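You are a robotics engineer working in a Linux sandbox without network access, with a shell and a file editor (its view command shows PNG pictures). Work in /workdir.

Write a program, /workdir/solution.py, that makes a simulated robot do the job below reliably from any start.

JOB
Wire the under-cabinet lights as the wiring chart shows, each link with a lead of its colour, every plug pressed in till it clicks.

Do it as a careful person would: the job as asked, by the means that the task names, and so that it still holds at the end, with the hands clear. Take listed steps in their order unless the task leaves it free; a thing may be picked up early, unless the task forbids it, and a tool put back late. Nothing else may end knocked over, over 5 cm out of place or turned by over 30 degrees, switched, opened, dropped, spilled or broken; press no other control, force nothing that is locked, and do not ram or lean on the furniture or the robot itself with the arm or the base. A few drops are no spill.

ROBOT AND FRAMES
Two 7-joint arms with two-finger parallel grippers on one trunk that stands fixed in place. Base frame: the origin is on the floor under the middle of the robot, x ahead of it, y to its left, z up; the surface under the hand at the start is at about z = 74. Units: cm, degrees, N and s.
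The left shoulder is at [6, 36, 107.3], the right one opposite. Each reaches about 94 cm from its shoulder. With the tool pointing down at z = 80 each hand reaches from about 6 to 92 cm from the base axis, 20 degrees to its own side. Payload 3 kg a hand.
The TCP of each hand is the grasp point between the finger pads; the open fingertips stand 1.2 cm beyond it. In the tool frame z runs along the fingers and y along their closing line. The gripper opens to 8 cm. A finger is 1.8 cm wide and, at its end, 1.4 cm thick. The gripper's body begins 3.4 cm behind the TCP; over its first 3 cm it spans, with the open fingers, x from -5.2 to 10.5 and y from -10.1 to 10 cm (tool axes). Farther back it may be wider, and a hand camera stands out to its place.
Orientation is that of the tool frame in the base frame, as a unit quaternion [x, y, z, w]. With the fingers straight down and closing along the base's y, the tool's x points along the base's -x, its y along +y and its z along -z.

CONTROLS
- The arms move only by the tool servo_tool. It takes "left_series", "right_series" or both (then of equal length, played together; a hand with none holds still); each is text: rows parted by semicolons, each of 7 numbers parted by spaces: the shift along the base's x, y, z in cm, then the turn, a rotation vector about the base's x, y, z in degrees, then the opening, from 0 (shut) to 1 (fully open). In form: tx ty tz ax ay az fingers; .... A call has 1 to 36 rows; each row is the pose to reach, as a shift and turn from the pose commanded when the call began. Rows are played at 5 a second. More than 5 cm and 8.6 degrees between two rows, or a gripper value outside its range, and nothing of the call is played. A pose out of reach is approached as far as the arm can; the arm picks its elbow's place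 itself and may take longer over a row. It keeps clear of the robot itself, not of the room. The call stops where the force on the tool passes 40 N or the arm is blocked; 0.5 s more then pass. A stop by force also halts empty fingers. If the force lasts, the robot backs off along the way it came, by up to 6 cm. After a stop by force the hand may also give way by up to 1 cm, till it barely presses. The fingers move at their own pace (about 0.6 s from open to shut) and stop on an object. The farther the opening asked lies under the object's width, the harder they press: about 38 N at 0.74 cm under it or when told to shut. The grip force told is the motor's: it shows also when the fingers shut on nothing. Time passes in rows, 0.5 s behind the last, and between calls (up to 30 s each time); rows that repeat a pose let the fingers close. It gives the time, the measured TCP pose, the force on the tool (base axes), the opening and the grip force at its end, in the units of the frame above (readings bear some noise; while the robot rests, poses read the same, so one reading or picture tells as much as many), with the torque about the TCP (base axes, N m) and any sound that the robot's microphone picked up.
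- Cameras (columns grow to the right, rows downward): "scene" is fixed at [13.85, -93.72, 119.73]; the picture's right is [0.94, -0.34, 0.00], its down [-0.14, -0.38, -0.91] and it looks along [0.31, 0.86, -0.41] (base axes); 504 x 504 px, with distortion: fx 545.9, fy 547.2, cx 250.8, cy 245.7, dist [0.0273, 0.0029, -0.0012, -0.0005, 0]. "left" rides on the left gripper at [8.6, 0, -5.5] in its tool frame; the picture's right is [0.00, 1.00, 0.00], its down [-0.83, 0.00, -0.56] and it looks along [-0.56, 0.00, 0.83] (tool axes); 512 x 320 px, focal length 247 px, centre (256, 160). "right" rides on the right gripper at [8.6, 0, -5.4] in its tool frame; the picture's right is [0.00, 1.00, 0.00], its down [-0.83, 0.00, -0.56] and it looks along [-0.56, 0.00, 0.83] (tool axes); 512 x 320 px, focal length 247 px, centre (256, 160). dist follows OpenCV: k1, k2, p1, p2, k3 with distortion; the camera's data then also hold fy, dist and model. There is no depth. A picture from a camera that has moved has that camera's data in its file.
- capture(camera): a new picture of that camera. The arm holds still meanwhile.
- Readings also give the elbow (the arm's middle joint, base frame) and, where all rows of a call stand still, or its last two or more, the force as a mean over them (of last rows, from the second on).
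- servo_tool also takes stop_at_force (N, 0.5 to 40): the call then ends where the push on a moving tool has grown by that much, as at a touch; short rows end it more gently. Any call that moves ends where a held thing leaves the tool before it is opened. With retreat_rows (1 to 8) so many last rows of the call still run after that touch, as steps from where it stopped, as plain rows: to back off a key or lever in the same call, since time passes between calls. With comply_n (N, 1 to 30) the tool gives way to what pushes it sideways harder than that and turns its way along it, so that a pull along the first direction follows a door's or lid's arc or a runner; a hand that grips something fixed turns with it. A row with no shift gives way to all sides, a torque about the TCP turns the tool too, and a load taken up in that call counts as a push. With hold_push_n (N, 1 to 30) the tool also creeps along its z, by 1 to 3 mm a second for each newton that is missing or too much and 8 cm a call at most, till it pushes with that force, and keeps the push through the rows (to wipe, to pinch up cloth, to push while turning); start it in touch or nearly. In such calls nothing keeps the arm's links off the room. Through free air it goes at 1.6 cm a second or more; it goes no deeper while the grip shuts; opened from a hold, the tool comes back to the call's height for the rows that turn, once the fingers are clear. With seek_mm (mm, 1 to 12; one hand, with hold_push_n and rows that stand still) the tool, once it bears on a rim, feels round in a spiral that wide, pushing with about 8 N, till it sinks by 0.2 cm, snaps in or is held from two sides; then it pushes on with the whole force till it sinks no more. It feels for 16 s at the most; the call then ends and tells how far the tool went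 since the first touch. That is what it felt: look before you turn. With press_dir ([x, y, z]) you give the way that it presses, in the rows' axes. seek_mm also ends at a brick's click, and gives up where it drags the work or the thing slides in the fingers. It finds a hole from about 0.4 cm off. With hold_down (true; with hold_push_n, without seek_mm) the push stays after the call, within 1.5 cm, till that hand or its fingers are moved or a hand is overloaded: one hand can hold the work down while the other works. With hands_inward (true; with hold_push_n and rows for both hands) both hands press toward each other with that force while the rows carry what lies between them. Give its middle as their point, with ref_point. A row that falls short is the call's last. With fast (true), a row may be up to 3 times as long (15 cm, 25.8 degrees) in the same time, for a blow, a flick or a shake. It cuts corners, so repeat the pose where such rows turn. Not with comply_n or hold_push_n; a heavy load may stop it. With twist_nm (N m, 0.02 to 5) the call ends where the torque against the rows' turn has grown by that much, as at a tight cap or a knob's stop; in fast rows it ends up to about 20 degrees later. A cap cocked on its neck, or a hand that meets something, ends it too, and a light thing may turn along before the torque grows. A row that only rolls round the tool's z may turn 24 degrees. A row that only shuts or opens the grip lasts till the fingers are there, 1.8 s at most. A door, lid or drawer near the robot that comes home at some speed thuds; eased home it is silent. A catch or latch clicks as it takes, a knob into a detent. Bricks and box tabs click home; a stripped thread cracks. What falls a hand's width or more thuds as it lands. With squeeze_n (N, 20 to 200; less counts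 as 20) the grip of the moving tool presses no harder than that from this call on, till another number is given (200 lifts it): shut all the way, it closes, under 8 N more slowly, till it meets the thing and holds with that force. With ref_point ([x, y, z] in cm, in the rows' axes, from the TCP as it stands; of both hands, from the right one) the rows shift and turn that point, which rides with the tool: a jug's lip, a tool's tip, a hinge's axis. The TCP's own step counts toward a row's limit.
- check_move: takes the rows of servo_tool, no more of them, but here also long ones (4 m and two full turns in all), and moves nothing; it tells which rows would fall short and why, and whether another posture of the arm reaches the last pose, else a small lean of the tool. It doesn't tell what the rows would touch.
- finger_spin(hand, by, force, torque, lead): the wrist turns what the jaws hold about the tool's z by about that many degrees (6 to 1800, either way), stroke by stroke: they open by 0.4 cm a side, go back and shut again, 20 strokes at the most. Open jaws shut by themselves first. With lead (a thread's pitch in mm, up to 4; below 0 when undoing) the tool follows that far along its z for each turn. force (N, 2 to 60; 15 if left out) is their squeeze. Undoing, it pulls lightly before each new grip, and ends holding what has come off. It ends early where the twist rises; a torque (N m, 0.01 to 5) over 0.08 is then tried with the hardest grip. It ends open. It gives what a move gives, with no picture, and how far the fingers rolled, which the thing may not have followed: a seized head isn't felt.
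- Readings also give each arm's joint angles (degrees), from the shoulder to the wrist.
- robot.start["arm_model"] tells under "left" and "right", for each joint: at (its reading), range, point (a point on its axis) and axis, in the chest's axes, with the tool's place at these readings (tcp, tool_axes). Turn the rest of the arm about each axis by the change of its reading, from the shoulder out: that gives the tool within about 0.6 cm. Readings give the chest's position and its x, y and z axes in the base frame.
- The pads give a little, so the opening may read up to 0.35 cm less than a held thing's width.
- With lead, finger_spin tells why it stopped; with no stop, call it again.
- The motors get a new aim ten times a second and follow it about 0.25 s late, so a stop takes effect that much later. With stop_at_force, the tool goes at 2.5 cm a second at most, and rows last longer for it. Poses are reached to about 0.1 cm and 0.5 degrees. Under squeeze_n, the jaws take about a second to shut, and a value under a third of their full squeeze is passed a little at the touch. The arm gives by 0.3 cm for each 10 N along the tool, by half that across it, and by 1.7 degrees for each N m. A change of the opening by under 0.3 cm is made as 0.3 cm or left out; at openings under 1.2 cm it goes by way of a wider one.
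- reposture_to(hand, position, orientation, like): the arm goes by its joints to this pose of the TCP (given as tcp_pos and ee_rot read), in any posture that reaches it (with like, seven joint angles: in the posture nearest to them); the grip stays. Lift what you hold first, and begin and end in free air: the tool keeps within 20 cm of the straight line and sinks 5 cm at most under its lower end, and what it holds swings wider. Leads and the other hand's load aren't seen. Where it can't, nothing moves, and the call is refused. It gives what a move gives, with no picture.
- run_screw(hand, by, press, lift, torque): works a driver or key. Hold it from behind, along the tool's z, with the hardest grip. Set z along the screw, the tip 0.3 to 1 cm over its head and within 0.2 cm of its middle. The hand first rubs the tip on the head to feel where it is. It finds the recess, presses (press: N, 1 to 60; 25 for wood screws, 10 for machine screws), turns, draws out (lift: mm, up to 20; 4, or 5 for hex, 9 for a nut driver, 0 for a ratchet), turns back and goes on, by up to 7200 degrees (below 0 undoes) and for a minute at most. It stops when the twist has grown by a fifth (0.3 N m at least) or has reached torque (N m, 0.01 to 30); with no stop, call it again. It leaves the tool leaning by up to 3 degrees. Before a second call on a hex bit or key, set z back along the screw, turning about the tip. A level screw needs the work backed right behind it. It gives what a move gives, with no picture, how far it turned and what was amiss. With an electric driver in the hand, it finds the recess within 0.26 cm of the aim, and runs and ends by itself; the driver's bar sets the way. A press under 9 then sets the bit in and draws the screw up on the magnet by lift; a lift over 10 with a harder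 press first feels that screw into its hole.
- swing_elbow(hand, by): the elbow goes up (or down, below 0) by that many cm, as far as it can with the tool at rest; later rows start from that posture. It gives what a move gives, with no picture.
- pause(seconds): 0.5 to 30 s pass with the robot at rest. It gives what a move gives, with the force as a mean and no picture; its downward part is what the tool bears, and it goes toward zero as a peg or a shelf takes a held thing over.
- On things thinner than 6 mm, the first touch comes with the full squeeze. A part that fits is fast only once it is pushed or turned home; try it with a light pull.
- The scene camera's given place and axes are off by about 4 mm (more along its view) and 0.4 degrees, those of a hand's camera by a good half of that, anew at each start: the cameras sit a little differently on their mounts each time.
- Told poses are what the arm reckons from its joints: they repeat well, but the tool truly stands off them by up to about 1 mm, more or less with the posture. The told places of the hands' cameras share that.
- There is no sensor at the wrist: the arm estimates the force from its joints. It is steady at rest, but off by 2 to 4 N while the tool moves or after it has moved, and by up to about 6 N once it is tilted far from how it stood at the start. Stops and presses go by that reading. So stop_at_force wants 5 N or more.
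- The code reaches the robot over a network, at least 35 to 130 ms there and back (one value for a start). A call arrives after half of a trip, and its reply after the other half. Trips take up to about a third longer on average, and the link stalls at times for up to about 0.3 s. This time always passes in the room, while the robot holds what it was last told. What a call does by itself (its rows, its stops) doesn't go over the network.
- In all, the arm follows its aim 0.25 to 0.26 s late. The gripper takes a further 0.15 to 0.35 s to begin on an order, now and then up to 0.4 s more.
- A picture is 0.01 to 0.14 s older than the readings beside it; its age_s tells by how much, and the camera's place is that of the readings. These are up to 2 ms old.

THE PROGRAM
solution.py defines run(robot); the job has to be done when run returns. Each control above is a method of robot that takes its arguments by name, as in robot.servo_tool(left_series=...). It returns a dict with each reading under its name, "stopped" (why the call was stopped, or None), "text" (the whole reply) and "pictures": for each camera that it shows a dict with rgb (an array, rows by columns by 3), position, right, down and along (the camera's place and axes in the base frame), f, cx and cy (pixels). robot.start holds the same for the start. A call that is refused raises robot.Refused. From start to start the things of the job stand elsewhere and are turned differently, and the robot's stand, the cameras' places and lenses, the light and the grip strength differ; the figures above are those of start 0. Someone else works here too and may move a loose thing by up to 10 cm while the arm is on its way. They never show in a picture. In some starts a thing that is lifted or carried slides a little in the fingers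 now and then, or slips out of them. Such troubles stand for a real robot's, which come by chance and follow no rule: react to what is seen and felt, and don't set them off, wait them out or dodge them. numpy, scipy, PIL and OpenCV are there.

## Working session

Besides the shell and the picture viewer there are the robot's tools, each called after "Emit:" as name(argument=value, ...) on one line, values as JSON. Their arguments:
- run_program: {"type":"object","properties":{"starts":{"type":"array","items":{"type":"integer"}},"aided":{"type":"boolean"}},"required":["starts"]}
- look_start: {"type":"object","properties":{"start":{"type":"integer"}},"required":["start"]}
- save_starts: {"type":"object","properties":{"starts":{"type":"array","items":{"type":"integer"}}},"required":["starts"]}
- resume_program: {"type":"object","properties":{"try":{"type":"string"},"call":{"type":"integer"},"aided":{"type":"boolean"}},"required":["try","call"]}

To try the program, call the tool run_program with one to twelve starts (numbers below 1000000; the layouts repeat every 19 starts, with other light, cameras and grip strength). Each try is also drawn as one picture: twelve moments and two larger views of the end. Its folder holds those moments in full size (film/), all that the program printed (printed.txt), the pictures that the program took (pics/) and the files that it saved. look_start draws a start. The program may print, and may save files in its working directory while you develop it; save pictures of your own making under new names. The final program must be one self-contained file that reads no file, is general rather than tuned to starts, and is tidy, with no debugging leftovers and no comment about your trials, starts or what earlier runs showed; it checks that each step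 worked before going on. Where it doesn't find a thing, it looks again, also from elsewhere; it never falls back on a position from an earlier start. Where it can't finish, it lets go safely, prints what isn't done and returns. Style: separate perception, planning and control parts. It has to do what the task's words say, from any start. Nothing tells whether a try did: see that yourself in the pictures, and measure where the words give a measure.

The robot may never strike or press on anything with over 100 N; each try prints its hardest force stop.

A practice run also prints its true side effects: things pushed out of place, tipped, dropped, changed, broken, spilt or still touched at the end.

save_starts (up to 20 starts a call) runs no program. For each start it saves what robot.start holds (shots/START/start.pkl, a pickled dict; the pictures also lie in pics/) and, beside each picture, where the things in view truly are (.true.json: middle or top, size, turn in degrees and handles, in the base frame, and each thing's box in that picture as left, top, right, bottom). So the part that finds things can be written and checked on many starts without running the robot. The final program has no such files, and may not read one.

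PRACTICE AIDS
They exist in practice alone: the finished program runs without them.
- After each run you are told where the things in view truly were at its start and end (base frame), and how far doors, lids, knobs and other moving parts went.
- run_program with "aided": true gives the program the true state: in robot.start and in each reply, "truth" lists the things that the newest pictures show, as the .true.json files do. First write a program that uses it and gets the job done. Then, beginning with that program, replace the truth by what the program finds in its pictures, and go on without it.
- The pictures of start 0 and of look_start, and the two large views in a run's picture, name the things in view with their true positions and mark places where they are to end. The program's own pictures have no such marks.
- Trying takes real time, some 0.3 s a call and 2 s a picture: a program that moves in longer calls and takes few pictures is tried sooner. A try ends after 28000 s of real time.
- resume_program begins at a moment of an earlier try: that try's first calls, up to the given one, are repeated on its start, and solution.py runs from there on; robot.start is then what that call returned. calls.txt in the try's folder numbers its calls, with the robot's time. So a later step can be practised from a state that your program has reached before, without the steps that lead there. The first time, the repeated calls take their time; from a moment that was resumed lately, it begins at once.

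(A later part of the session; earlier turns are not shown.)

```bash
cd /workdir && cat dev/p3_control.py dev/p4_job.py
```

```text
# ======================================================================================================
# Control
# ======================================================================================================

class Setback(Exception):
    """A step did not work out."""


class Refusal(Setback):
    """The robot refused a call; nothing moved."""


class Rig:
    """The robot's controls, in terms of poses, with its newest readings."""

    def __init__(self, robot):
        self.robot, self.readings = robot, dict(robot.start)
        self.mounts = {hand: np.zeros(6) for hand in HANDS}
        self.opening = {hand: FULL_WIDTH for hand in HANDS}
        self.sounds = []
        chest = make_pose(self.readings["chest position"], np.array(self.readings["chest axes"]).T)
        self.arms = {hand: Arm(robot.start["arm_model"][hand], chest, SIDE[hand]) for hand in HANDS}

    def call(self, control, **arguments):
        try:
            reply = getattr(self.robot, control)(**arguments)
        except self.robot.Refused as refusal:
            raise Refusal(f"{control} was refused: {refusal}") from None
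        self.readings.update(reply)
        self.sounds += [sound for line in reply["text"].splitlines() if line.startswith("heard")
                        for sound in re.findall("snap|pop", line)]
        return reply

    def pose(self, hand):
        return make_pose(self.readings[hand + "_tcp_pos"],
                         Rotation.from_quat(self.readings[hand + "_ee_rot"]).as_matrix())

    def joints(self, hand):
        return self.readings[hand + "_joint angles"]

    def width(self, hand):
        return self.readings[hand + "_gripper_width"]

    def holds_plug(self, hand):
        return self.opening[hand] == 0 and 1.0 < self.width(hand) < 1.9

    def view(self, hand):
        picture = self.call("capture", camera=hand)["pictures"][hand]
        return View(picture, hand, self.pose(hand), self.width(hand), self.mounts[hand])

    def series(self, hand, poses):
        """The rows that lead the hand through poses, as an argument of servo_tool."""
        start, poses = self.pose(hand), np.array(poses)
        rows = np.c_[poses[:, :3, 3] - start[:3, 3], rotation_vector(poses[:, :3, :3] @ start[:3, :3].T),
                     np.full(len(poses), self.opening[hand] / FULL_WIDTH)]
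        return {hand + "_series": ";".join(" ".join(f"{value:.3f}" for value in row) for row in rows)}

    def in_reach(self, hand, poses):
        """Whether the arm can follow a path from where it stands."""
        poses = subdivide([self.pose(hand), *poses], 40.0, 50.0)
        return "every row is in reach" in self.call("check_move", **self.series(hand, poses))["text"]

    def follow(self, hand, poses, step=4.0, angle=7.5, **options):
        """Move through poses. Gives why the move was stopped, or None."""
        rows = subdivide([self.pose(hand), *poses], step, angle)
        while rows:
            turned = pose_gap(self.pose(hand), np.array(rows[:36]))[1]
            count = max(1, int(np.argmax(np.r_[turned, 180] > 150)))
            part, rows = subdivide([self.pose(hand), rows[0]], 4.8, 8.3) + rows[1:count], rows[count:]
            part, rows = part[:36], part[36:] + rows
            stopped = self.call("servo_tool", **self.series(hand, part), **options)["stopped"]
            if stopped:
                return stopped
        return None

    def go(self, hand, poses, **options):
        """Move through poses, which must succeed. A move that begins under load ends short, and is then completed."""
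        for rest in (poses, poses[-1:]):
            stopped = self.follow(hand, rest, **options)
            distance, angle = pose_gap(self.pose(hand), poses[-1])
            if not stopped and distance < 0.5 and angle < 3.0:
                return
            if stopped or distance > 3.0:
                break
        raise Setback(f"the {hand} hand did not arrive: {stopped or 'it fell short'}")

    def stay(self, hand, rows, **options):
        return self.call("servo_tool", **self.series(hand, [self.pose(hand)] * rows), **options)["stopped"]

    def seek(self, hand):
        """Feel downward for a hole and press into it. Tells whether the tool sank in."""
        felt = self.stay(hand, 3, hold_push_n=25, seek_mm=6, press_dir=[0, 0, -1]) or ""
        went = re.search(r"first touch: \[[^]]*, (\S+)\]", self.readings["text"])
        return "sank" in felt or bool(went) and float(went[1]) < -0.25

    def set_fingers(self, hand, width):
        self.opening[hand] = width
        self.stay(hand, 4)

    def reposture(self, hand, pose, joints, halvings=2):
        """Go by the joints from one high pose to another; a way that is refused is tried in halves."""
        try:
            self.call("reposture_to", hand=hand, position=pose[:3, 3].tolist(),
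                      orientation=Rotation.from_matrix(pose[:3, :3]).as_quat().tolist(), like=list(map(float, joints)))
        except Refusal:
            if not halvings:
                raise
            middle = (np.array(self.joints(hand)) + joints) / 2
            rotation = self.arms[hand].forward(middle[None])[0][0, :3, :3]
            via = gate_over(make_pose((self.pose(hand)[:3, 3] + pose[:3, 3]) / 2 + 4 * UP, rotation))
            self.reposture(hand, via, middle, halvings - 1)
            self.reposture(hand, pose, joints, halvings - 1)
        if pose_gap(self.pose(hand), pose)[0] > 1.5:
            raise Setback(f"the {hand} arm did not reach its new posture")


# ======================================================================================================
# The job
# ======================================================================================================

def note(*words):
    pass


class Wiring:
    """Finds the board and the leads, and plugs one lead after the other in."""

    STEPS, PATIENCE = 60, 12        # at most so many steps in all, and so many in vain for one plug

    def __init__(self, robot):
        self.rig = Rig(robot)
        self.planner = Planner(self.rig.arms)
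        self.board = None
        self.loose = []             # plugs last seen lying on the table
        self.survey_due = False     # whether they may have been moved since
        self.seated = {}            # socket -> plug
        self.failures = dict.fromkeys(COLOURS, 0)       # steps since a plug of each colour last went in
        self.parked = set()
        self.pops = 0               # how many plugs were heard to come out when the sockets were last looked at

    # ------------------------------------------------------------------------------------ getting about

    def obstacles(self, without=(), cords=()):
        def kept(plug):
            return all(plug.gap(other) > 1.2 for other in without)

        pairs = [(self.seated[a], self.seated[b]) for _, a, b in LINKS if {a, b} <= set(self.seated)]
        loose = list(filter(kept, self.loose))
        return Obstacles(self.board, filter(kept, self.seated.values()), loose,
                         [cord_between(*pair) for pair in pairs + pair_up(loose)] + list(cords))

    def rise(self, hand):
        """Up to where the arm may swing freely; where the straight way is barred, toward the hand's own side."""
        for share in (0.0, 0.4, 0.8):
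            pose = self.rig.pose(hand)
            pose[:2, 3] += share * ([48.0, 15.0 * SIDE[hand]] - pose[:2, 3])
            if pose[2, 3] < GATE_Z - 3:
                self.rig.follow(hand, [at_height(pose, max(pose[2, 3], LOOSE_CARRY_Z)), gate_over(pose)])
            if self.rig.pose(hand)[2, 3] > LOOSE_CARRY_Z - 1:
                return
        raise Setback(f"the {hand} hand cannot rise")

    def park(self, hand):
        if hand not in self.parked:
            self.rise(hand)
            place = make_pose([32.0, 62.0 * SIDE[hand], GATE_Z + 6], turn("z", 45 * SIDE[hand]) @ DOWN)
            self.rig.reposture(hand, place, [-45.0, -25.0, 0.0, 140.0, 0.0, 60.0, 0.0])
            self.parked.add(hand)

    def enter(self, entry, path, obstacles):
        """Bring a hand to its gate, with the other one out of the way. Tells whether it can follow a path from there."""
        rig, hand = self.rig, entry.hand
        self.park(HANDS[1 - HANDS.index(hand)])
        self.rise(hand)
        self.parked.discard(hand)
        try:
            rig.reposture(hand, entry.gate, entry.joints, halvings=1)
        except Setback:
            return False
        rig.opening[hand] = FULL_WIDTH
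        return self.planner.can_follow(hand, rig.joints(hand), [entry.gate, *path], obstacles) and rig.in_reach(hand, path)

    def look(self, poses, hands=HANDS):
        """Pictures from those of the viewpoints that are in reach."""
        obstacles, views = self.obstacles(), []
        for entry in self.planner.tours(sorted(hands, key=self.parked.__contains__), poses, obstacles):
            if self.enter(entry, poses, obstacles):
                for pose in poses:
                    self.rig.go(entry.hand, [pose])
                    views.append(self.rig.view(entry.hand))
                return views
        half = len(poses) // 2
        return self.look(poses[:half], hands) + self.look(poses[half:], hands) if half else []

    # ------------------------------------------------------------------------------------ finding things

    def locate_board(self):
        """Find the board, fit it to its sockets with both hands' cameras, and note the leads before it."""
        overviews = []
        for attempt, y in enumerate((0.0, -20.0, 20.0, -8.0, 8.0)):
            self.park("left")
            self.rise("right")
            self.parked.discard("right")
            self.rig.reposture("right", make_pose([42.0, y, GATE_Z], turn("y", -10) @ DOWN), [35, 10, 0, 125, 0, 60, 35])
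            overviews.append(self.rig.view("right"))
            self.board = find_board(overviews)
            if self.board:
                self.planner.variety = 0.5 * attempt
                views = [view for hand in HANDS[::-1] for view in
                         self.look(self.socket_viewpoints(SIDE[hand]) + self.table_viewpoints(SIDE[hand]), [hand])]
                self.board = refine_board(self.board, views, self.rig.mounts)
            if self.board:
                return self.note_loose(views)
        raise Setback("the board and its sockets are not to be seen")

    def socket_viewpoints(self, side):
        middle, end = (4.0, 15.0) if side > 0 else (-14.0, -27.0)
        at, nearer = self.board.point, self.planner.chance(1)[0]
        return [viewpoint(at((7, middle, 4)), -35 * side, 60 + 5 * nearer, 22 - nearer),
                viewpoint(at((8, middle + 4 * side, 4)), 0, 80, 23 - nearer),
                viewpoint(at((7, end, 4)), 35 * side, 62 + 5 * nearer, 21 - nearer)]

    def table_viewpoints(self, side):
        shift = self.planner.chance(2) * [3, -4]
        return [viewpoint(self.board.point((-14 + shift[0], (y + shift[1]) * side, 0)), 0, elevation, 34)
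                for y, elevation in ((33, 82), (11, 70))]

    def board_viewpoints(self, side):
        return [viewpoint(self.board.point((5, y * side, 5)), azimuth * side, elevation, 27)
                for y, azimuth, elevation in ((27, 25, 42), (20, -25, 50), (3, 20, 38))]

    def note_loose(self, views, around=None):
        """Note the plugs that lie on the worktop, or on the part of it around a place."""
        low, high = to_outer(self.board.pose, standing_box(WORKTOP))
        if around is not None:
            low, high = np.maximum(low, around - 11), np.minimum(high, around + 11)
        if (high - low)[:2].min() > 2:
            found = [plug for colour in COLOURS for plug in find_plugs(views, self.board, colour, low, high, True)]
            self.loose = distinct([plug for plug in found if plug.score > 0.68]
                                  + [plug for plug in self.loose if box_distance(plug.centre, low, high) > 0])
        note("loose", [(p.colour, p.centre[:2].round(1).tolist(), round(float(p.score), 2)) for p in self.loose])

    def survey(self):
        views = [view for side in (-1, 1) for view in self.look(self.table_viewpoints(side))]
        self.note_loose(views)
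        self.survey_due = False
        return views

    def free_plugs(self, views, colour, low, high):
        """The plugs of a colour within a box, in any pose, that are not in a socket."""
        def free(plug):
            return all(np.linalg.norm((plug.centre - other.centre) / [1.3, 1.3, 4.0]) > 1 for other in self.seated.values())

        low = np.r_[low[:2], self.board.place[2] + 0.4]
        plugs = [plug for plug in find_plugs(views, self.board, colour, low, high, False) if plug.score > 0.62 and free(plug)]
        plugs = distinct([refine_plug(views, self.board, plug, False) for plug in plugs[:8]])
        note("free", [(to_inner(self.board.pose, [p.centre])[0].round(1).tolist(), p.axis.round(2).tolist(), round(p.roll), round(p.score, 2)) for p in plugs if p.score > 0.5])
        return [plug for plug in plugs if plug.score > 0.68 and free(plug)]

    def look_around(self, colour, target, lift):
        """The free plugs of a colour around a place, and the pictures that show them."""
        bearing, views = self.planner.variety * self.planner.random.uniform(-10, 10), []
        for angles in (((-50, 52), (0, 45), (50, 52), (0, 80)), ((-75, 68), (0, 92), (75, 68), (0, 110))):
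            if len(views) < 3:
                views += self.look([viewpoint(target, azimuth + bearing, elevation, 18 + elevation / 10 + lift)
                                    for azimuth, elevation in angles])
        if len(views) < 2:
            return [], views
        self.note_loose(views, target)
        return self.free_plugs(views, colour, target - [14, 16, 0], target + [14, 16, 8]), views

    def leads_unplugged(self, colour):
        return sum(link[0] == colour and not self.taken(link) for link in LINKS)

    def resting_leads(self, colour):
        """The loose leads of a colour, each with the number of others that lie on it."""
        leads = pair_up(self.loose)
        return [(lead, sum(covers(other, lead) for other in leads)) for lead in leads if lead[0].colour == colour]

    def find_tethered(self, colour, socket):
        """The free plug of the lead whose other plug sits in this socket, or None, and pictures that show it."""
        seated, alone = self.seated[socket], not self.leads_unplugged(colour)
        for offset, lift in (((-6.0, 0.0, -2.5), 0.0), ((2.0, 0.0, 0.0), 4.0)):
            plugs, views = self.look_around(colour, self.board.point(np.add(SOCKETS[socket], offset)), lift)
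            paired = sum((lead for lead in pair_up(plugs) if oddness(*lead) < 3), ())
            plugs = [plug for plug in plugs if alone and plug.gap(seated) < CORD_LENGTH or points_from(plug, seated)
                     and (plug.axis[2] < -0.2 or self.failures[colour] > 1 and plug not in paired)]
            if plugs:
                return max(plugs, key=lambda plug: plug.score - 0.3 * plug.axis[2]), views
        return None, []

    def find_stray(self, colour, views, known):
        """Up to two plugs of a lead that does not lie as leads at rest do, and pictures that show them."""
        def stray(plugs):
            return [plug for plug in plugs if all(plug.gap(other) > 1.2 for other in known)]

        views = views + [view for side in (-1, 1) for view in self.look(self.board_viewpoints(side))]
        low, high = to_outer(self.board.pose, [(WORKTOP[0], WORKTOP[2], 0), (CHART_FOOT + 3, WORKTOP[3], 10)])
        lying = [plug for plug in self.loose if plug.colour == colour]
        for guess in distinct(stray(self.free_plugs(views, colour, low, high) + lying))[:4]:
            plugs, views = self.look_around(colour, guess.centre, 4.0 * (guess.centre[0] > self.board.place[0]))
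            if stray(plugs):
                return sorted(stray(plugs), key=guess.gap)[:2], views
        return [], []

    def find_loose(self, colour, socket):
        """Plugs of an unplugged lead, each facing the way its cord bends, and pictures of them. A stray comes first."""
        random = self.planner.random.random
        views = self.survey() if self.survey_due or not self.resting_leads(colour) else []
        leads = self.resting_leads(colour)
        doubted = views and self.planner.variety * random() > 0.8
        if not leads or doubted or views and len(leads) < self.leads_unplugged(colour) and random() < 0.7:
            plugs, views = self.find_stray(colour, views, [] if doubted else [plug for lead, _ in leads for plug in lead])
            cords = [trace_cord(views, self.board, plug) for plug in plugs]
            if plugs:
                return [plug.facing(cord[15] - cord[4]) for plug, cord in zip(plugs, cords)], views
        if not leads:
            raise Setback(f"no loose {colour} lead is to be seen")
        costs = [np.linalg.norm((lead[0].centre + lead[1].centre) / 2 - self.board.socket(socket)) / 30 + 2 * covered
                 for lead, covered in leads]
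        (one, other), _ = leads[np.argmin(costs + 2 * self.planner.chance(len(leads)))]
        return [one.facing(other.centre - one.centre), other.facing(one.centre - other.centre)], []

    def inspect(self):
        """Look at the sockets, and forget the plugs that are not in them."""
        views = [view for side in (-1, 1) for view in self.look(self.board_viewpoints(side))]
        self.pops = self.rig.sounds.count("pop")
        self.seated = {socket: plug for socket, plug in self.seated.items() if not is_missing(views, self.board, plug)}
        note("inspect", len(views), list(self.seated))

    # ------------------------------------------------------------------------------------ handling a plug

    def approach(self, transfers):
        """Bring a hand over its plug, in the best way that the arm can follow. Gives that way, or None."""
        obstacles = self.obstacles()
        for transfer in cheapest_first(transfers)[:8]:
            if self.enter(transfer.entry, [transfer.hover, transfer.frame @ transfer.grip, *transfer.carry], obstacles):
                note("transfer", transfer.entry.hand, round(transfer.entry.cost, 2), "slant", round(np.degrees(np.arctan2(-transfer.grip[0, 2], transfer.grip[2, 2]))), "offset", transfer.grip[0, 3], "droll", round(float(np.degrees(np.arccos(np.clip(transfer.frame[:3, 1] @ transfer.plug.frame()[:3, 1], -1, 1))))), "grasp z", transfer.hover[:3, 2].round(2), "end z", transfer.carry[-1][:3, 2].round(2), len(transfers), "goal y", transfer.goal.frame()[:3, 1].round(2))
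                self.rig.go(transfer.entry.hand, [transfer.hover])
                return transfer
        return None

    def aim(self, transfer, views):
        """The plug's frame after a last look from the hand that is to take it."""
        plug, newest = transfer.plug, self.rig.view(transfer.entry.hand)
        seen = refine_plug(views + [newest], self.board, plug, plug.lying)
        score, seen_from = plug_scores([newest], self.board, seen.colour, seen.centre, seen.axis)
        note("hover", seen.centre - plug.centre, seen.axis - plug.axis, round(seen.score, 2), round(float(score), 2), round(float(seen_from), 2))
        note_truth(seen)
        if score < 0.45 and (seen_from > 0.6 or not views):
            raise Setback("the plug is no longer where it was")
        closing = unit(transfer.frame[:3, 1] - seen.axis * (transfer.frame[:3, 1] @ seen.axis))
        return make_pose(seen.at(0), np.c_[np.cross(closing, seen.axis), closing, seen.axis])

    def grasp(self, hand, frame, grip):
        """Shut the fingers on what lies in this frame."""
        rig, tool = self.rig, frame @ grip
        rig.opening[hand] = APPROACH_WIDTH
        rig.go(hand, [backed_off(frame, tool, distance) for distance in (6.0, 3.0)], step=2.0)
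        rig.follow(hand, [tool], step=0.5, stop_at_force=8)
        if pose_gap(rig.pose(hand), tool)[0] > 0.6:
            raise Setback("something is in the fingers' way")
        rig.set_fingers(hand, 0.0)

    def check_hold(self, hand):
        if not self.rig.holds_plug(hand):
            raise Setback("the fingers hold no plug")

    def press_home(self, hand, grip):
        """Feel for the socket under the held plug and press the plug in till it clicks."""
        rig, snaps, obstacles = self.rig, self.rig.sounds.count("snap"), self.obstacles()
        over = rig.pose(hand)
        outward = (over @ np.linalg.inv(grip))[:3, 0]

        def clicked():
            self.check_hold(hand)
            return rig.sounds.count("snap") > snaps

        self.check_hold(hand)
        for offset in (0.0, 0.7, -0.7):
            if offset:
                rig.go(hand, [at_height(rig.pose(hand), over[2, 3]), shifted(over, offset * outward)], step=1.0)
            sank = rig.seek(hand)
            note("seek", offset, (rig.pose(hand)[:3, 3] - over[:3, 3]).round(2), "radial", round((rig.pose(hand)[:3, 3] - over[:3, 3]) @ outward, 2), "w", rig.width(hand), sank, rig.sounds.count("snap") > snaps)
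            if clicked():
                return
            # A plug that sits askew in the fingers jams; rocking about its tip sets it upright.
            tilt, toward = 0.0, np.copysign(1.0, (rig.pose(hand)[:3, 3] - over[:3, 3]) @ outward)
            for angle in toward * np.array([0, 5, 10, 15, -5, -10, -15, 0] * sank):
                pose = rocked(rig.pose(hand), grip, angle - tilt)
                if (self.planner.can_follow(hand, rig.joints(hand), [rig.pose(hand), pose], obstacles)
                        and (angle == 0 or obstacles.clearance(pose, rig.width(hand)) > -0.1)):
                    rig.follow(hand, [pose] * 5, angle=2.0, hold_push_n=25 if angle else 30, press_dir=[0, 0, -1])
                    tilt = angle
                    note("rock", angle, rig.sounds.count("snap") > snaps)
                    if clicked():
                        return
        raise Setback("the plug does not go home")

    def put_back(self, hand, way):
        """Carry a held plug back along the way that it came."""
        way = subdivide(way, 2.0, 6.0)
        distance, angle = pose_gap(self.rig.pose(hand), np.array(way))
        back = way[np.argmin(distance + angle / 10)::-1]
        if len(back) < 3 or not self.rig.follow(hand, back[:-2], step=2.5):
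            self.rig.follow(hand, back[-2:], step=0.5, stop_at_force=8)

    def let_go(self, hand, grip):
        rig = self.rig
        rig.set_fingers(hand, max(RELEASE_WIDTH, rig.width(hand) + 0.6))
        pose = rig.pose(hand)
        frame = pose @ np.linalg.inv(grip)
        rig.follow(hand, [backed_off(frame, pose, 2.0), backed_off(frame, pose, 6.0)], step=1.5, stop_at_force=12)
        self.rise(hand)

    def plug_in(self, transfer, views, socket):
        """Take a plug to a socket and press it in. If that fails, the plug is put back and the hand is clear."""
        rig, hand, frame, way = self.rig, transfer.entry.hand, self.aim(transfer, views), []
        try:
            self.grasp(hand, frame, transfer.grip)
            self.check_hold(hand)
            self.loose = [plug for plug in self.loose if plug.gap(transfer.plug) > 1.2]
            way = [rig.pose(hand), shifted(rig.pose(hand), 2.0 * UP), *transfer.carry[1:]]
            rig.go(hand, way[1:], step=2.5)
            dev_view(self.rig, hand)
            self.press_home(hand, transfer.grip)
            self.seated[socket] = transfer.goal
        except Setback:
            if way and rig.holds_plug(hand):
                self.put_back(hand, way)
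            raise
        finally:
            self.let_go(hand, transfer.grip)

    # ------------------------------------------------------------------------------------ mending a bad lie

    def lay_out(self, plug):
        """Lift a loose lead by its cord and draw it out in free room before the board."""
        self.survey_due = True
        _, views = self.look_around(plug.colour, plug.at(RELIEF_END + 4) * [1, 1, 0] + plug.centre[2] * UP, 3.0)
        cord = trace_cord(views, self.board, plug)
        note("LAY OUT", to_inner(self.board.pose, cord[::4]).round(1).tolist())
        own = [other for other in self.loose if other.colour == plug.colour and other.gap(plug) < 8]
        obstacles = self.obstacles(own)
        transfer = self.approach(self.planner.lay_downs(plug, cord, obstacles))
        if not transfer:
            raise Setback("no way is found to take the lead")
        hand = transfer.entry.hand
        try:
            self.grasp(hand, shifted(transfer.frame, -0.4 * UP), transfer.grip)
            self.rig.go(hand, transfer.carry, step=2.0)
        finally:
            self.let_go(hand, transfer.grip)

    def turn_lead(self, socket, free):
        """Turn a lead's only seated plug in its socket, which swings the cord and the free plug round."""
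        seated = self.seated[socket]
        if free:
            seated = seated.facing(free.centre - seated.centre, step=1.0)
        beside = Plug(seated.colour, seated.centre + 7 * seated.frame()[:3, 1] - 4 * UP, seated.axis)
        own = [seated, free or beside]
        note("TURN", seated.frame()[:3, 1].round(2))
        transfer = self.approach(self.planner.turns(seated, self.obstacles(own, [cord_between(seated, beside)[3:]]),
                                                    self.obstacles(own)))
        if not transfer:
            raise Setback("no way is found to take the lead")
        hand = transfer.entry.hand
        try:
            self.grasp(hand, transfer.frame, transfer.grip)
            self.check_hold(hand)
            self.rig.follow(hand, transfer.carry, angle=3.0, stop_at_force=20)
            self.seated[socket] = transfer.goal
        finally:
            self.let_go(hand, transfer.grip)

    # ------------------------------------------------------------------------------------ the links

    def taken(self, link):
        return [socket for socket in link[1:] if socket in self.seated]

    def open_links(self):
        return [link for link in LINKS if len(self.taken(link)) < 2]

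    def begin_link(self, colour, socket):
        """Bring a plug of an unplugged lead into a socket, or else lay that lead out where this can be done."""
        plugs, views = self.find_loose(colour, socket)
        transfer = self.failures[colour] % 4 != 3 and self.approach(
            [transfer for plug in plugs for transfer in
             self.planner.transfers(plug, socket, self.obstacles([plug]), self.obstacles(plugs), False)])
        if transfer:
            self.plug_in(transfer, views, socket)
            self.loose = [plug for plug in self.loose if all(plug.gap(taken) > 1.2 for taken in plugs)]
        else:
            self.lay_out(plugs[0])

    def finish_link(self, colour, taken, empty):
        """Bring the free plug of a half-done link into its socket, or else swing it to where this can be done."""
        plug, views = self.find_tethered(colour, taken)
        plug and note_truth(plug)
        transfer = plug and self.failures[colour] % 4 != 3 and self.approach(self.planner.transfers(
            plug, empty, self.obstacles([plug], [tether(self.seated[taken], plug)]), self.obstacles([plug]), True))
        if transfer:
            self.plug_in(transfer, views, empty)
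        else:
            self.turn_lead(taken, plug)

    def next_link(self):
        """The link to work on. A half-done one comes first, so that the plugs of like leads are not mixed up."""
        def urgency(link):
            covered = min((covered for _, covered in self.resting_leads(link[0])), default=1)
            return 2 * self.failures[link[0]] // self.PATIENCE, not self.taken(link), covered

        return min((link for link in self.open_links() if self.failures[link[0]] < self.PATIENCE), key=urgency, default=None)

    def advance(self, link):
        """Do the next step of a link. Each failure varies the next plan more."""
        colour, taken, before = link[0], self.taken(link), len(self.seated)
        self.planner.variety = min(0.4 * self.failures[colour], 2.0)
        note("=====", link, self.failures[colour])
        try:
            if taken:
                self.finish_link(colour, taken[0], link[2] if taken[0] == link[1] else link[1])
            else:
                self.begin_link(colour, link[1])
        except Setback as setback:
            self.survey_due = True
            note("SETBACK", setback)
            dev_scene(self.rig)
        self.failures[colour] = 0 if len(self.seated) > before else self.failures[colour] + 1

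    def work(self):
        try:
            self.locate_board()
            for _ in range(self.STEPS):
                if self.rig.sounds.count("pop") > self.pops or not self.next_link():
                    self.inspect()
                if not self.next_link():
                    break
                self.advance(self.next_link())
        except Setback as setback:
            print(setback)
        for hand in HANDS:
            try:
                self.park(hand)
            except Setback as setback:
                print(setback)
        for colour, first, second in self.open_links():
            print(f"Not done: the {colour} link between {first} and {second}.")


def run(robot):
    Wiring(robot).work()
```

```bash
cd /workdir && cat dev/p1_percept.py
```

```text
# ======================================================================================================
# Perception
# ======================================================================================================

def ramp(values, low, high):
    return np.clip((values - low) / (high - low), 0.0, 1.0)


class View:
    """A picture of a hand's camera. `mount` corrects the camera's place (cm) and axes (degrees)."""

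    def __init__(self, picture, hand, tool_pose, width, mount):
        self.hand, self.mount, self.tool_pose, self.width = hand, mount, tool_pose, width
        self.told_origin = np.array(picture["position"], float)
        self.told_axes = np.array([picture["right"], picture["down"], picture["along"]], float).T
        self.focal, self.centre = picture["f"], np.array([picture["cx"], picture["cy"]])
        self.rgb = np.asarray(picture["rgb"])
        self.shape = self.rgb.shape[:2]
        self.free = ~self.cover([to_outer(tool_pose, box_corners(*box)) for box in finger_boxes(width)], 11)
        self.features = self._features()
        self.maps = {}

    def _features(self):
        """Brightness, redness and yellowness as logarithms, each less that of the wooden table."""
        log = np.log(cv2.GaussianBlur(self.rgb.astype(np.float32), (0, 0), 0.6) + 10)
        features = np.dstack([log.mean(2), log[..., 0] - log[..., 1], log[..., 1] - log[..., 2]])
        samples = features[self.free][::7]
        wood = np.array([np.median(samples[:, 0]), 0.19, 0.28])
        for reach in (0.12, 0.07, 0.05):
            near = samples[np.linalg.norm(samples[:, 1:] - wood[1:], axis=1) < reach]
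            wood = np.median(near, axis=0) if len(near) > 200 else wood
        self.wood = wood
        return (features - wood).astype(np.float32)

    def camera(self, mount=None):
        mount = self.mount if mount is None else mount
        axes = self.told_axes @ Rotation.from_rotvec(mount[3:], degrees=True).as_matrix()
        return self.told_origin + self.told_axes @ mount[:3], axes

    def project(self, points, camera=None):
        """Pixel indices (column, row) of points, and their depths."""
        origin, axes = camera or self.camera()
        local = (np.asarray(points) - origin) @ axes
        depth = np.maximum(local[..., 2], 0.5)
        return self.centre - 0.5 + self.focal * local[..., :2] / depth[..., None], depth

    def cover(self, solids, margin):
        """The pixels that convex solids, given by their corners, cover."""
        mask = np.zeros(self.shape, np.uint8)
        for corners in solids:
            pixels, depth = self.project(corners)
            if depth.max() > 0.5:
                cv2.fillConvexPoly(mask, cv2.convexHull(np.round(pixels).astype(np.int32)), 1)
        return cv2.dilate(mask, np.ones((margin, margin), np.uint8)) > 0

    def sample(self, image, points, usable=None):
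        """Values of an image at points, and whether each could be seen."""
        pixels, _ = self.project(points)
        column, row = np.round(pixels[..., 0]).astype(int), np.round(pixels[..., 1]).astype(int)
        inside = (column >= 0) & (column < self.shape[1]) & (row >= 0) & (row < self.shape[0])
        column, row = np.where(inside, column, 0), np.where(inside, row, 0)
        return image[row, column], inside & (self.free if usable is None else usable)[row, column]

    def colour_map(self, colour, board):
        """How much each pixel looks like a lead of this colour, and the pixels where that tells something."""
        if colour not in self.maps:
            light, red, yellow = np.moveaxis(self.features, 2, 0)
            grey = -(red * self.wood[1] + yellow * self.wood[2]) / (self.wood[1:] @ self.wood[1:])
            neutral = ramp(-grey, -2.2, -1.7) * ramp(-red, -0.1, 0.0)
            likeness = {
                "red": ramp(red, 0.15, 0.55) * ramp(-yellow, -0.25, -0.05),
                "blue": ramp(grey, 1.2, 3.0),
                "white": ramp(grey, 0.25, 0.75) * neutral * ramp(light, -0.25, 0.1),
                "black": ramp(grey, 0.1, 0.65) * neutral * ramp(-light, 0.05, 0.35),
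            }[colour]
            alike = {"white": ("light", "mixed"), "black": ("dark", "mixed")}.get(colour, ())
            solids = [to_outer(board.pose, box_corners((box[0], box[2], PLATE[4]), (box[1], box[3], box[4])))
                      for box, shade in DEVICES if shade in alike]
            self.maps[colour] = likeness.astype(np.float32), self.free & ~self.cover(solids, 5)
        return self.maps[colour]


# ---------------------------------------------------------------------------------------- the board

def board_pattern():
    """Points of the board with the weights that their brightness and yellowness get in a match."""
    points, weights = [], []
    for (x0, x1, y0, y1, top), shade in DEVICES[:-1]:
        if shade != "mixed":
            for x, y in itertools.product((x0 + 0.7, x1 - 0.7), np.linspace(y0 + 0.6, y1 - 0.6, 6)):
                points.append((x, y, top))
                weights.append((1.0 if shade == "light" else -2.5, -1.0))
    for y in np.linspace(-39, 39, 30):
        points += [(0.4, y, PLATE[4]), (8.7, y, PLATE[4]), (-1.2, y, 0.0)]
        weights += [(0.0, 2.0), (0.0, 1.0), (0.0, -1.0)]
    for x, y in itertools.product((2.0, 4.0), (23.6, 10.0, -11.3, -25.1, 39.0, -38.5)):
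        points.append((x, y, PLATE[4]))
        weights.append((0.0, 3.0))
    return np.array(points), np.array(weights)


def find_board(views):
    """The board's rough pose, by matching its pattern of light, dark and orange parts; None if not seen."""
    cell, pad = 0.4, 115
    points, weights = board_pattern()
    xs, ys = np.arange(30, 85, cell), np.arange(-40, 40, cell)
    wide = np.meshgrid(xs[0] + cell * np.arange(-pad, len(xs) + pad),
                       ys[0] + cell * np.arange(-pad, len(ys) + pad), indexing="ij")
    layers = {}
    for height in np.unique(points[:, 2]):
        grid = np.dstack([*wide, np.full_like(wide[0], TABLE_Z + height)])
        total, count = 0.0, 0.0
        for view in views:
            values, seen = view.sample(view.features[..., ::2], grid)
            total, count = total + np.clip(values, -0.6, 0.6) * seen[..., None], count + seen[..., None]
        layers[height] = total / np.maximum(count, 1)
    best = (0.0, None)
    for yaw in np.arange(-20, 20.1, 0.8):
        match = np.zeros((len(xs), len(ys)))
        cells = pad + np.round(points @ turn("z", yaw).T / cell).astype(int)
        for (i, j, _), height, weight in zip(cells, points[:, 2], weights):
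            match += layers[height][i:i + len(xs), j:j + len(ys)] @ weight
        i, j = np.unravel_index(match.argmax(), match.shape)
        best = max(best, (match[i, j], (xs[i], ys[j], TABLE_Z, yaw)), key=lambda item: item[0])
    return Board(*best[1]) if best[0] > 0.12 * np.abs(weights).sum() else None


HOLE_CELL = 0.05
HOLE_GRID = np.dstack([*np.mgrid[-70:71, -70:71] * HOLE_CELL, np.zeros((141, 141))])


def hole_map(view, guess):
    """How much each point of a level grid around a guessed socket looks like its dark hole; None if not in view."""
    pixels, depth = view.project(guess + HOLE_GRID)
    if depth[70, 70] > 42 or not view.sample(view.free, guess + HOLE_GRID[55:86:5, 55:86:5])[1].all():
        return None
    pixels = pixels.astype(np.float32)
    patch = cv2.remap(np.exp(view.features[..., 0]), pixels[..., 0], pixels[..., 1], cv2.INTER_CUBIC,
                      borderMode=cv2.BORDER_REPLICATE)
    surround = cv2.morphologyEx(patch, cv2.MORPH_CLOSE, cv2.getStructuringElement(cv2.MORPH_ELLIPSE, (25, 25)))
    return cv2.GaussianBlur(1 - patch / surround, (0, 0), 3.0)


def find_hole(view, guess, reach):
    """The pixel of a socket's hole near a guessed point, or None."""
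    dark, distance = hole_map(view, guess), np.linalg.norm(HOLE_GRID, axis=2)
    if dark is None:
        return None
    peak = np.unravel_index(np.where(distance < reach, dark, -1).argmax(), dark.shape)
    if dark[peak] < 0.2 or distance[peak] > reach - 2 * HOLE_CELL:
        return None
    mass = np.maximum(dark - 0.6 * dark[peak], 0) * (np.linalg.norm(HOLE_GRID - HOLE_GRID[peak], axis=2) < 0.5)
    return view.project(guess + np.tensordot(mass, HOLE_GRID, 2) / mass.sum())[0]


def align_board(board, views):
    """The pose near a rough one at which all sockets together best meet dark holes; print beside them does not."""
    maps = {name: [hole_map(view, board.socket(name)) for view in views] for name in PLAIN_SOCKETS}
    maps = {name: cv2.GaussianBlur(np.mean([dark for dark in darks if dark is not None] or [HOLE_GRID[..., 2]], axis=0),
                                   (0, 0), 2.0) for name, darks in maps.items()}
    best = (-1.0, board)
    for yaw in np.arange(-3.5, 3.6, 0.25):
        turned = Board(*board.place + [0, 0, 0, yaw])
        match = sum(ndimage.shift(dark, (board.socket(name) - turned.socket(name))[:2] / HOLE_CELL, order=0)
                    for name, dark in maps.items())
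        peak = np.unravel_index(match.argmax(), match.shape)
        best = max(best, (match[peak], Board(*turned.place + np.r_[HOLE_GRID[peak], 0])), key=lambda item: item[0])
    return best[1]


def refine_board(board, views, mounts):
    """Fit the board's pose and the cameras' mounts to the holes seen. None, where they do not bear the fit out."""
    spread = np.array([5, 5, 0.12, 5] + 2 * [0.15, 0.15, 0.15, 0.2, 0.2, 0.2])
    prior = np.r_[board.place[:2], TABLE_Z, board.place[3], np.zeros(12)]
    for mount in mounts.values():
        mount[:] = 0.0
    board = align_board(board, views)
    for reach in (0.8, 0.6):
        holes = [(view, name, find_hole(view, board.socket(name), reach)) for view in views for name in PLAIN_SOCKETS]
        holes = [hole for hole in holes if hole[2] is not None]
        if len(holes) < 8:
            return None

        def misfit(values):
            trial, mount = Board(*values[:4]), dict(zip(HANDS, values[4:].reshape(2, 6)))
            return np.array([view.project(trial.socket(name), view.camera(mount[view.hand]))[0] - pixel
                             for view, name, pixel in holes]) / 0.8

        fit = least_squares(lambda values: np.r_[misfit(values).ravel(), (values - prior) / spread],
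                            np.r_[board.place, mounts["left"], mounts["right"]], loss="soft_l1", x_scale=spread)
        board = Board(*fit.x[:4])
        mounts["left"][:], mounts["right"][:] = fit.x[4:].reshape(2, 6)
    agreeing = [name for (_, name, _), error in zip(holes, misfit(fit.x)) if np.linalg.norm(error) < 2.5]
    in_view = sum(hole_map(view, board.socket(name)) is not None for view in views for name in PLAIN_SOCKETS)
    note("board", board.place, len(agreeing), in_view, mounts)
    return board if len(set(agreeing)) >= 6 and len(agreeing) > 0.7 * in_view else None


# ---------------------------------------------------------------------------------------- the plugs

# Probes around a plug's outline: (back from the tip, sideways), in groups with a weight each.
PROBES = (
    (0.75, [(back, side) for back in (1.4, 2.3, 3.2) for side in (-0.4, 0.0, 0.4)]),
    (0.25, [(back, 0.0) for back in (4.0, 4.5, 5.0, 5.5)]),
    (-0.45, [(back, side) for back in (1.5, 2.3, 3.1) for side in (-1.2, 1.2)]),
    (-0.30, [(0.3, -0.6), (0.3, 0.6), (-0.5, 0.0), (-0.9, 0.0)]),
    (-0.25, [(back, side) for back in (4.6, 5.2) for side in (-0.75, 0.75)]),
)


def plug_scores(views, board, colour, centres, axes):
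    """How well plugs at these poses agree with the pictures, up to 1, and from how many views they are seen."""
    total, count = 0.0, 0.0
    for view in views:
        likeness, usable = view.colour_map(colour, board)
        sideways = unit(np.cross(axes, centres - view.camera()[0]))
        score, share = 0.0, None
        for weight, probes in PROBES:
            back, side = np.array(probes).T[..., None]
            points = centres[..., None, :] + (BODY_MIDDLE - back) * axes[..., None, :] + side * sideways[..., None, :]
            values, seen = view.sample(likeness, points, usable)
            score = score + weight * ((values * seen).sum(-1) + 0.02) / (seen.sum(-1) + 0.06)
            share = seen.mean(-1) ** 2 if share is None else share
        total, count = total + score * share, count + share
    return total / np.maximum(count, 0.8), count


def ring(radius, back):
    angles = np.arange(8) * np.pi / 4
    return np.c_[radius * np.cos(angles), radius * np.sin(angles), np.full(8, -back)]


# A plug's parts in its own frame: the corners of a convex core, and how far the part stands out around it.
BODY_PART = (box_corners((-0.45, -0.45, -BODY_END + 0.2), (0.45, 0.45, -PIN_END - 0.2)), BODY_HALF - 0.45)
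RELIEF_PART = (np.r_[ring(0.42, BODY_END), ring(0.27, RELIEF_END)], 0.0)
PIN_PART = (np.array([(0.0, 0.0, -0.25), (0.0, 0.0, -PIN_END)]), 0.3)


def outline_distance(view, camera, pixels, frame, part):
    """Signed distance (pixels) from the outline of a plug's part."""
    corners, depth = view.project(to_outer(frame, part[0]), camera)
    corners = corners[cv2.convexHull(corners.astype(np.float32), returnPoints=False)[:, 0]]
    edges, offsets = np.roll(corners, -1, axis=0) - corners, pixels[:, None] - corners
    share = np.clip((offsets * edges).sum(-1) / np.maximum((edges ** 2).sum(-1), 1e-9), 0, 1)
    distance = np.sqrt(((offsets - share[..., None] * edges) ** 2).sum(-1).min(1))
    inside = (edges[:, 0] * offsets[..., 1] - edges[:, 1] * offsets[..., 0] > 0).all(1)
    return np.where(inside, -distance, distance) - part[1] * view.focal / depth.mean()


def coloured_distance(view, camera, pixels, frame):
    return np.minimum(*(outline_distance(view, camera, pixels, frame, part) for part in (BODY_PART, RELIEF_PART)))


def outline_patch(view, board, colour, frame, band):
    """The telling pixels within a band (cm) of a plug's outline, with their likeness to its colour."""
    likeness, usable = view.colour_map(colour, board)
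    (middle, end), depth = view.project(to_outer(frame, [(0, 0, -BODY_MIDDLE), (0, 0, -RELIEF_END + 0.3)]))
    scale, camera = view.focal / depth[0], view.camera()
    span = np.arange(-int(3.2 * scale), int(3.2 * scale) + 1, 1 + int(scale // 18))
    pixels = np.dstack(np.meshgrid(span + int(middle[0]), span + int(middle[1]))).reshape(-1, 2)
    pixels = pixels[((pixels >= 0) & (pixels < view.shape[::-1])).all(1)]
    distance = coloured_distance(view, camera, pixels, frame)
    on_pin = (outline_distance(view, camera, pixels, frame, PIN_PART) < 0.1 * scale) & (distance > -0.1 * scale)
    on_cord = (pixels - end) @ (end - middle) > 0
    pixels = pixels[(np.abs(distance) < band * scale) & ~on_pin & ~on_cord & usable[pixels[:, 1], pixels[:, 0]]]
    return view, camera, pixels, likeness[pixels[:, 1], pixels[:, 0]]


def refine_plug(views, board, plug, lying):
    """Fit a plug's outline to the pictures; a lying plug is kept flat on the table."""
    if lying:
        plug = plug.with_pose(np.r_[plug.centre[:2], board.place[2] + BODY_HALF], unit(plug.axis * [1, 1, 0]), 0.0)
    free = np.array([1, 1, not lying, not lying, 1, not lying])
    spread = np.array([1.5, 1.5, 1.5, 0.6, 0.6, 2.0, 0.15])

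    def moved(values):
        moves = values[:6] * free
        axis = unit(plug.axis + moves[3:5] @ np.array(across(plug.axis)))
        return plug.with_pose(plug.centre + moves[:3], axis, np.degrees(moves[5]))

    def misfit(values):
        frame = moved(values).frame()
        return np.concatenate([values / spread] + [
            0.5 - 0.5 * np.tanh((coloured_distance(view, camera, pixels, frame) - values[6]) / softness) - likeness
            for view, camera, pixels, likeness in patches])

    for band, softness in ((0.8, 2.5), (0.5, 1.5), (0.35, 1.2)):
        patches = [outline_patch(view, board, plug.colour, plug.frame(), band) for view in views]
        patches = [patch for patch in patches if len(patch[2]) > 30]
        if not patches:
            return Plug(plug.colour, plug.centre, plug.axis, score=0.0)
        starts = [np.array([0, 0, 0, 0, 0, roll, 0]) + 1e-3 for roll in np.radians([0, -15, 15, -30, 30, 45])]
        start = min(starts, key=lambda values: (misfit(values) ** 2).sum())
        plug = moved(least_squares(misfit, start, x_scale=0.1 * spread, max_nfev=10, ftol=1e-3).x)
    plug.score = float(plug_scores(views, board, plug.colour, plug.centre, plug.axis)[0])
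    return plug


def sphere_directions(count):
    k = np.arange(count) + 0.5
    height, angle = 1 - 2 * k / count, k * np.pi * (3 - np.sqrt(5))
    return np.c_[np.sqrt(1 - height ** 2)[:, None] * np.c_[np.cos(angle), np.sin(angle)], height]


def find_plugs(views, board, colour, low, high, lying):
    """The plugs of a colour within a box, best first. With `lying`, only those flat on the table."""
    cell = 0.3
    heights = [board.place[2] + BODY_HALF] if lying else np.arange(low[2], high[2], cell)
    grid = np.stack(np.meshgrid(np.arange(low[0], high[0], cell), np.arange(low[1], high[1], cell), heights,
                                indexing="ij"), -1).astype(np.float32)
    total, count = 0.0, 0.0
    for view in views:
        likeness, usable = view.colour_map(colour, board)
        scale = view.focal / np.linalg.norm(view.camera()[0] - (np.add(low, high) / 2))
        blobs = cv2.GaussianBlur(likeness, (0, 0), 0.36 * scale) - 0.6 * cv2.GaussianBlur(likeness, (0, 0), 1.5 * scale)
        values, seen = view.sample(blobs, grid, usable)
        total, count = total + values * seen, count + seen
    least_views = 1 if lying else 2
    thickness = total / np.maximum(count, 1) * (count >= least_views) + 0.01 * count
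    peaks = (thickness == ndimage.maximum_filter(thickness, 5)) & (thickness > 0.4)
    if lying:
        angles = np.radians(np.arange(0, 360, 10))
        axes = np.c_[np.cos(angles), np.sin(angles), np.zeros_like(angles)]
    else:
        axes = sphere_directions(300)
    guesses = []
    for peak in grid[peaks][np.argsort(-thickness[peaks])[:60]]:
        centres = peak + np.multiply.outer([-0.8, -0.4, 0.0, 0.4, 0.8], axes)
        scores, _ = plug_scores(views, board, colour, centres, np.broadcast_to(axes, centres.shape))
        i, j = np.unravel_index(scores.argmax(), scores.shape)
        guesses.append(Plug(colour, centres[i, j], axes[j], score=scores[i, j]))
    plugs, random = [], np.random.default_rng(0)
    level = np.array([1, 1, not lying])
    for plug in sorted(guesses, key=lambda plug: -plug.score)[:24]:
        for spread in (0.3, 0.15):
            centres = plug.centre + np.r_[[np.zeros(3)], random.normal(0, spread, (200, 3)) * level]
            axes = unit(plug.axis + np.r_[[np.zeros(3)], random.normal(0, 0.4 * spread, (200, 3)) * level])
            scores, seen_from = plug_scores(views, board, colour, centres, axes)
            best = np.argsort(-scores)[:6]
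            plug = Plug(colour, centres[best].mean(0), unit(axes[best].mean(0)), score=scores[best].mean())
        if plug.score > 0.55 and seen_from[best[0]] > least_views - 0.6:
            plugs.append(plug)
    return distinct(plugs)


def distinct(plugs):
    """The plugs, best first, without those that take up the room of a better one."""
    kept = []
    for plug in sorted(plugs, key=lambda plug: -plug.score):
        if all(np.linalg.norm(plug.centre - other.at([1.5, 2.3, 3.3, 4.5]), axis=1).min() > 1.1 for other in kept):
            kept.append(plug)
    return kept


def trace_cord(views, board, plug):
    """Points 1 cm apart along the cord that leaves a plug: the smooth run that best agrees with the pictures."""
    maps = [(view, *view.colour_map(plug.colour, board)) for view in views]
    maps = [(view, cv2.GaussianBlur(likeness, (0, 0), 1.3) - 0.7 * cv2.GaussianBlur(likeness, (0, 0), 9.0), usable)
            for view, likeness, usable in maps]
    bends = np.concatenate([np.zeros((1, 2)), ring(0.15, 0)[:, :2], ring(0.32, 0)[:, :2], ring(0.55, 0)[:, :2]])
    runs, headings, scores = plug.at([RELIEF_END])[None], -plug.axis[None], np.zeros(1)
    for _ in range(20):
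        headings = unit(headings[:, None] + bends @ np.stack(across(headings), 1)).reshape(-1, 3)
        runs = np.repeat(runs, len(bends), axis=0)
        headings[:, 2] = np.maximum(headings[:, 2], board.place[2] + CORD_RADIUS - runs[:, -1, 2])
        headings = unit(headings)
        points = runs[:, -1] + headings
        values, seen = np.array([view.sample(ridges, points, usable) for view, ridges, usable in maps]).swapaxes(0, 1)
        scores = ((scores[:, None] - 0.5 * (bends ** 2).sum(1)).ravel() - 0.01 * (points[:, 2] - board.place[2])
                  + (values * seen).sum(0) / (seen.sum(0) + 0.5))
        order = np.argsort(-scores)[:6000]
        _, firsts = np.unique(np.round(np.c_[points, headings][order] / 0.3), axis=0, return_index=True)
        kept = order[np.sort(firsts)[:600]]
        runs, headings, scores = np.concatenate([runs, points[:, None]], 1)[kept], headings[kept], scores[kept]
    return runs[0]


def is_missing(views, board, plug):
    """Whether the pictures show that a plug is not at its place."""
    values = []
    for view in views:
        likeness, usable = view.colour_map(plug.colour, board)
        sideways = unit(np.cross(plug.axis, plug.centre - view.camera()[0]))
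        points = plug.at(np.arange(1.6, RELIEF_END, 0.3))[:, None] + np.multiply.outer([-0.25, 0.0, 0.25], sideways)
        samples, seen = view.sample(likeness, points, usable)
        values += list(samples.max(1)[seen.all(1)])
    return len(values) >= 5 and np.mean(values) < 0.55


def points_from(plug, seated):
    """Whether the cord leaves a plug in such a way that it can reach a seated one."""
    return np.linalg.norm(plug.at(RELIEF_END + 8) - seated.at(RELIEF_END)) < 15


def oddness(one, other):
    """How unlike the two ends of a lead at rest, side by side and parallel, two plugs are."""
    return (abs(one.gap(other) - PLUG_SPACING) + abs((other.centre - one.centre) @ one.axis)
            + 4 * np.linalg.norm(other.axis - one.axis))


def pair_up(plugs):
    """The pairs of plugs that look like the two ends of one lead."""
    pairs = [pair for pair in itertools.combinations(plugs, 2) if pair[0].colour == pair[1].colour]
    leads = []
    for pair in sorted(pairs, key=lambda pair: oddness(*pair) - 6 * (pair[0].score + pair[1].score)):
        if oddness(*pair) < 6 and not any(plug in lead for lead in leads for plug in pair):
            leads.append(pair)
    return leads
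```

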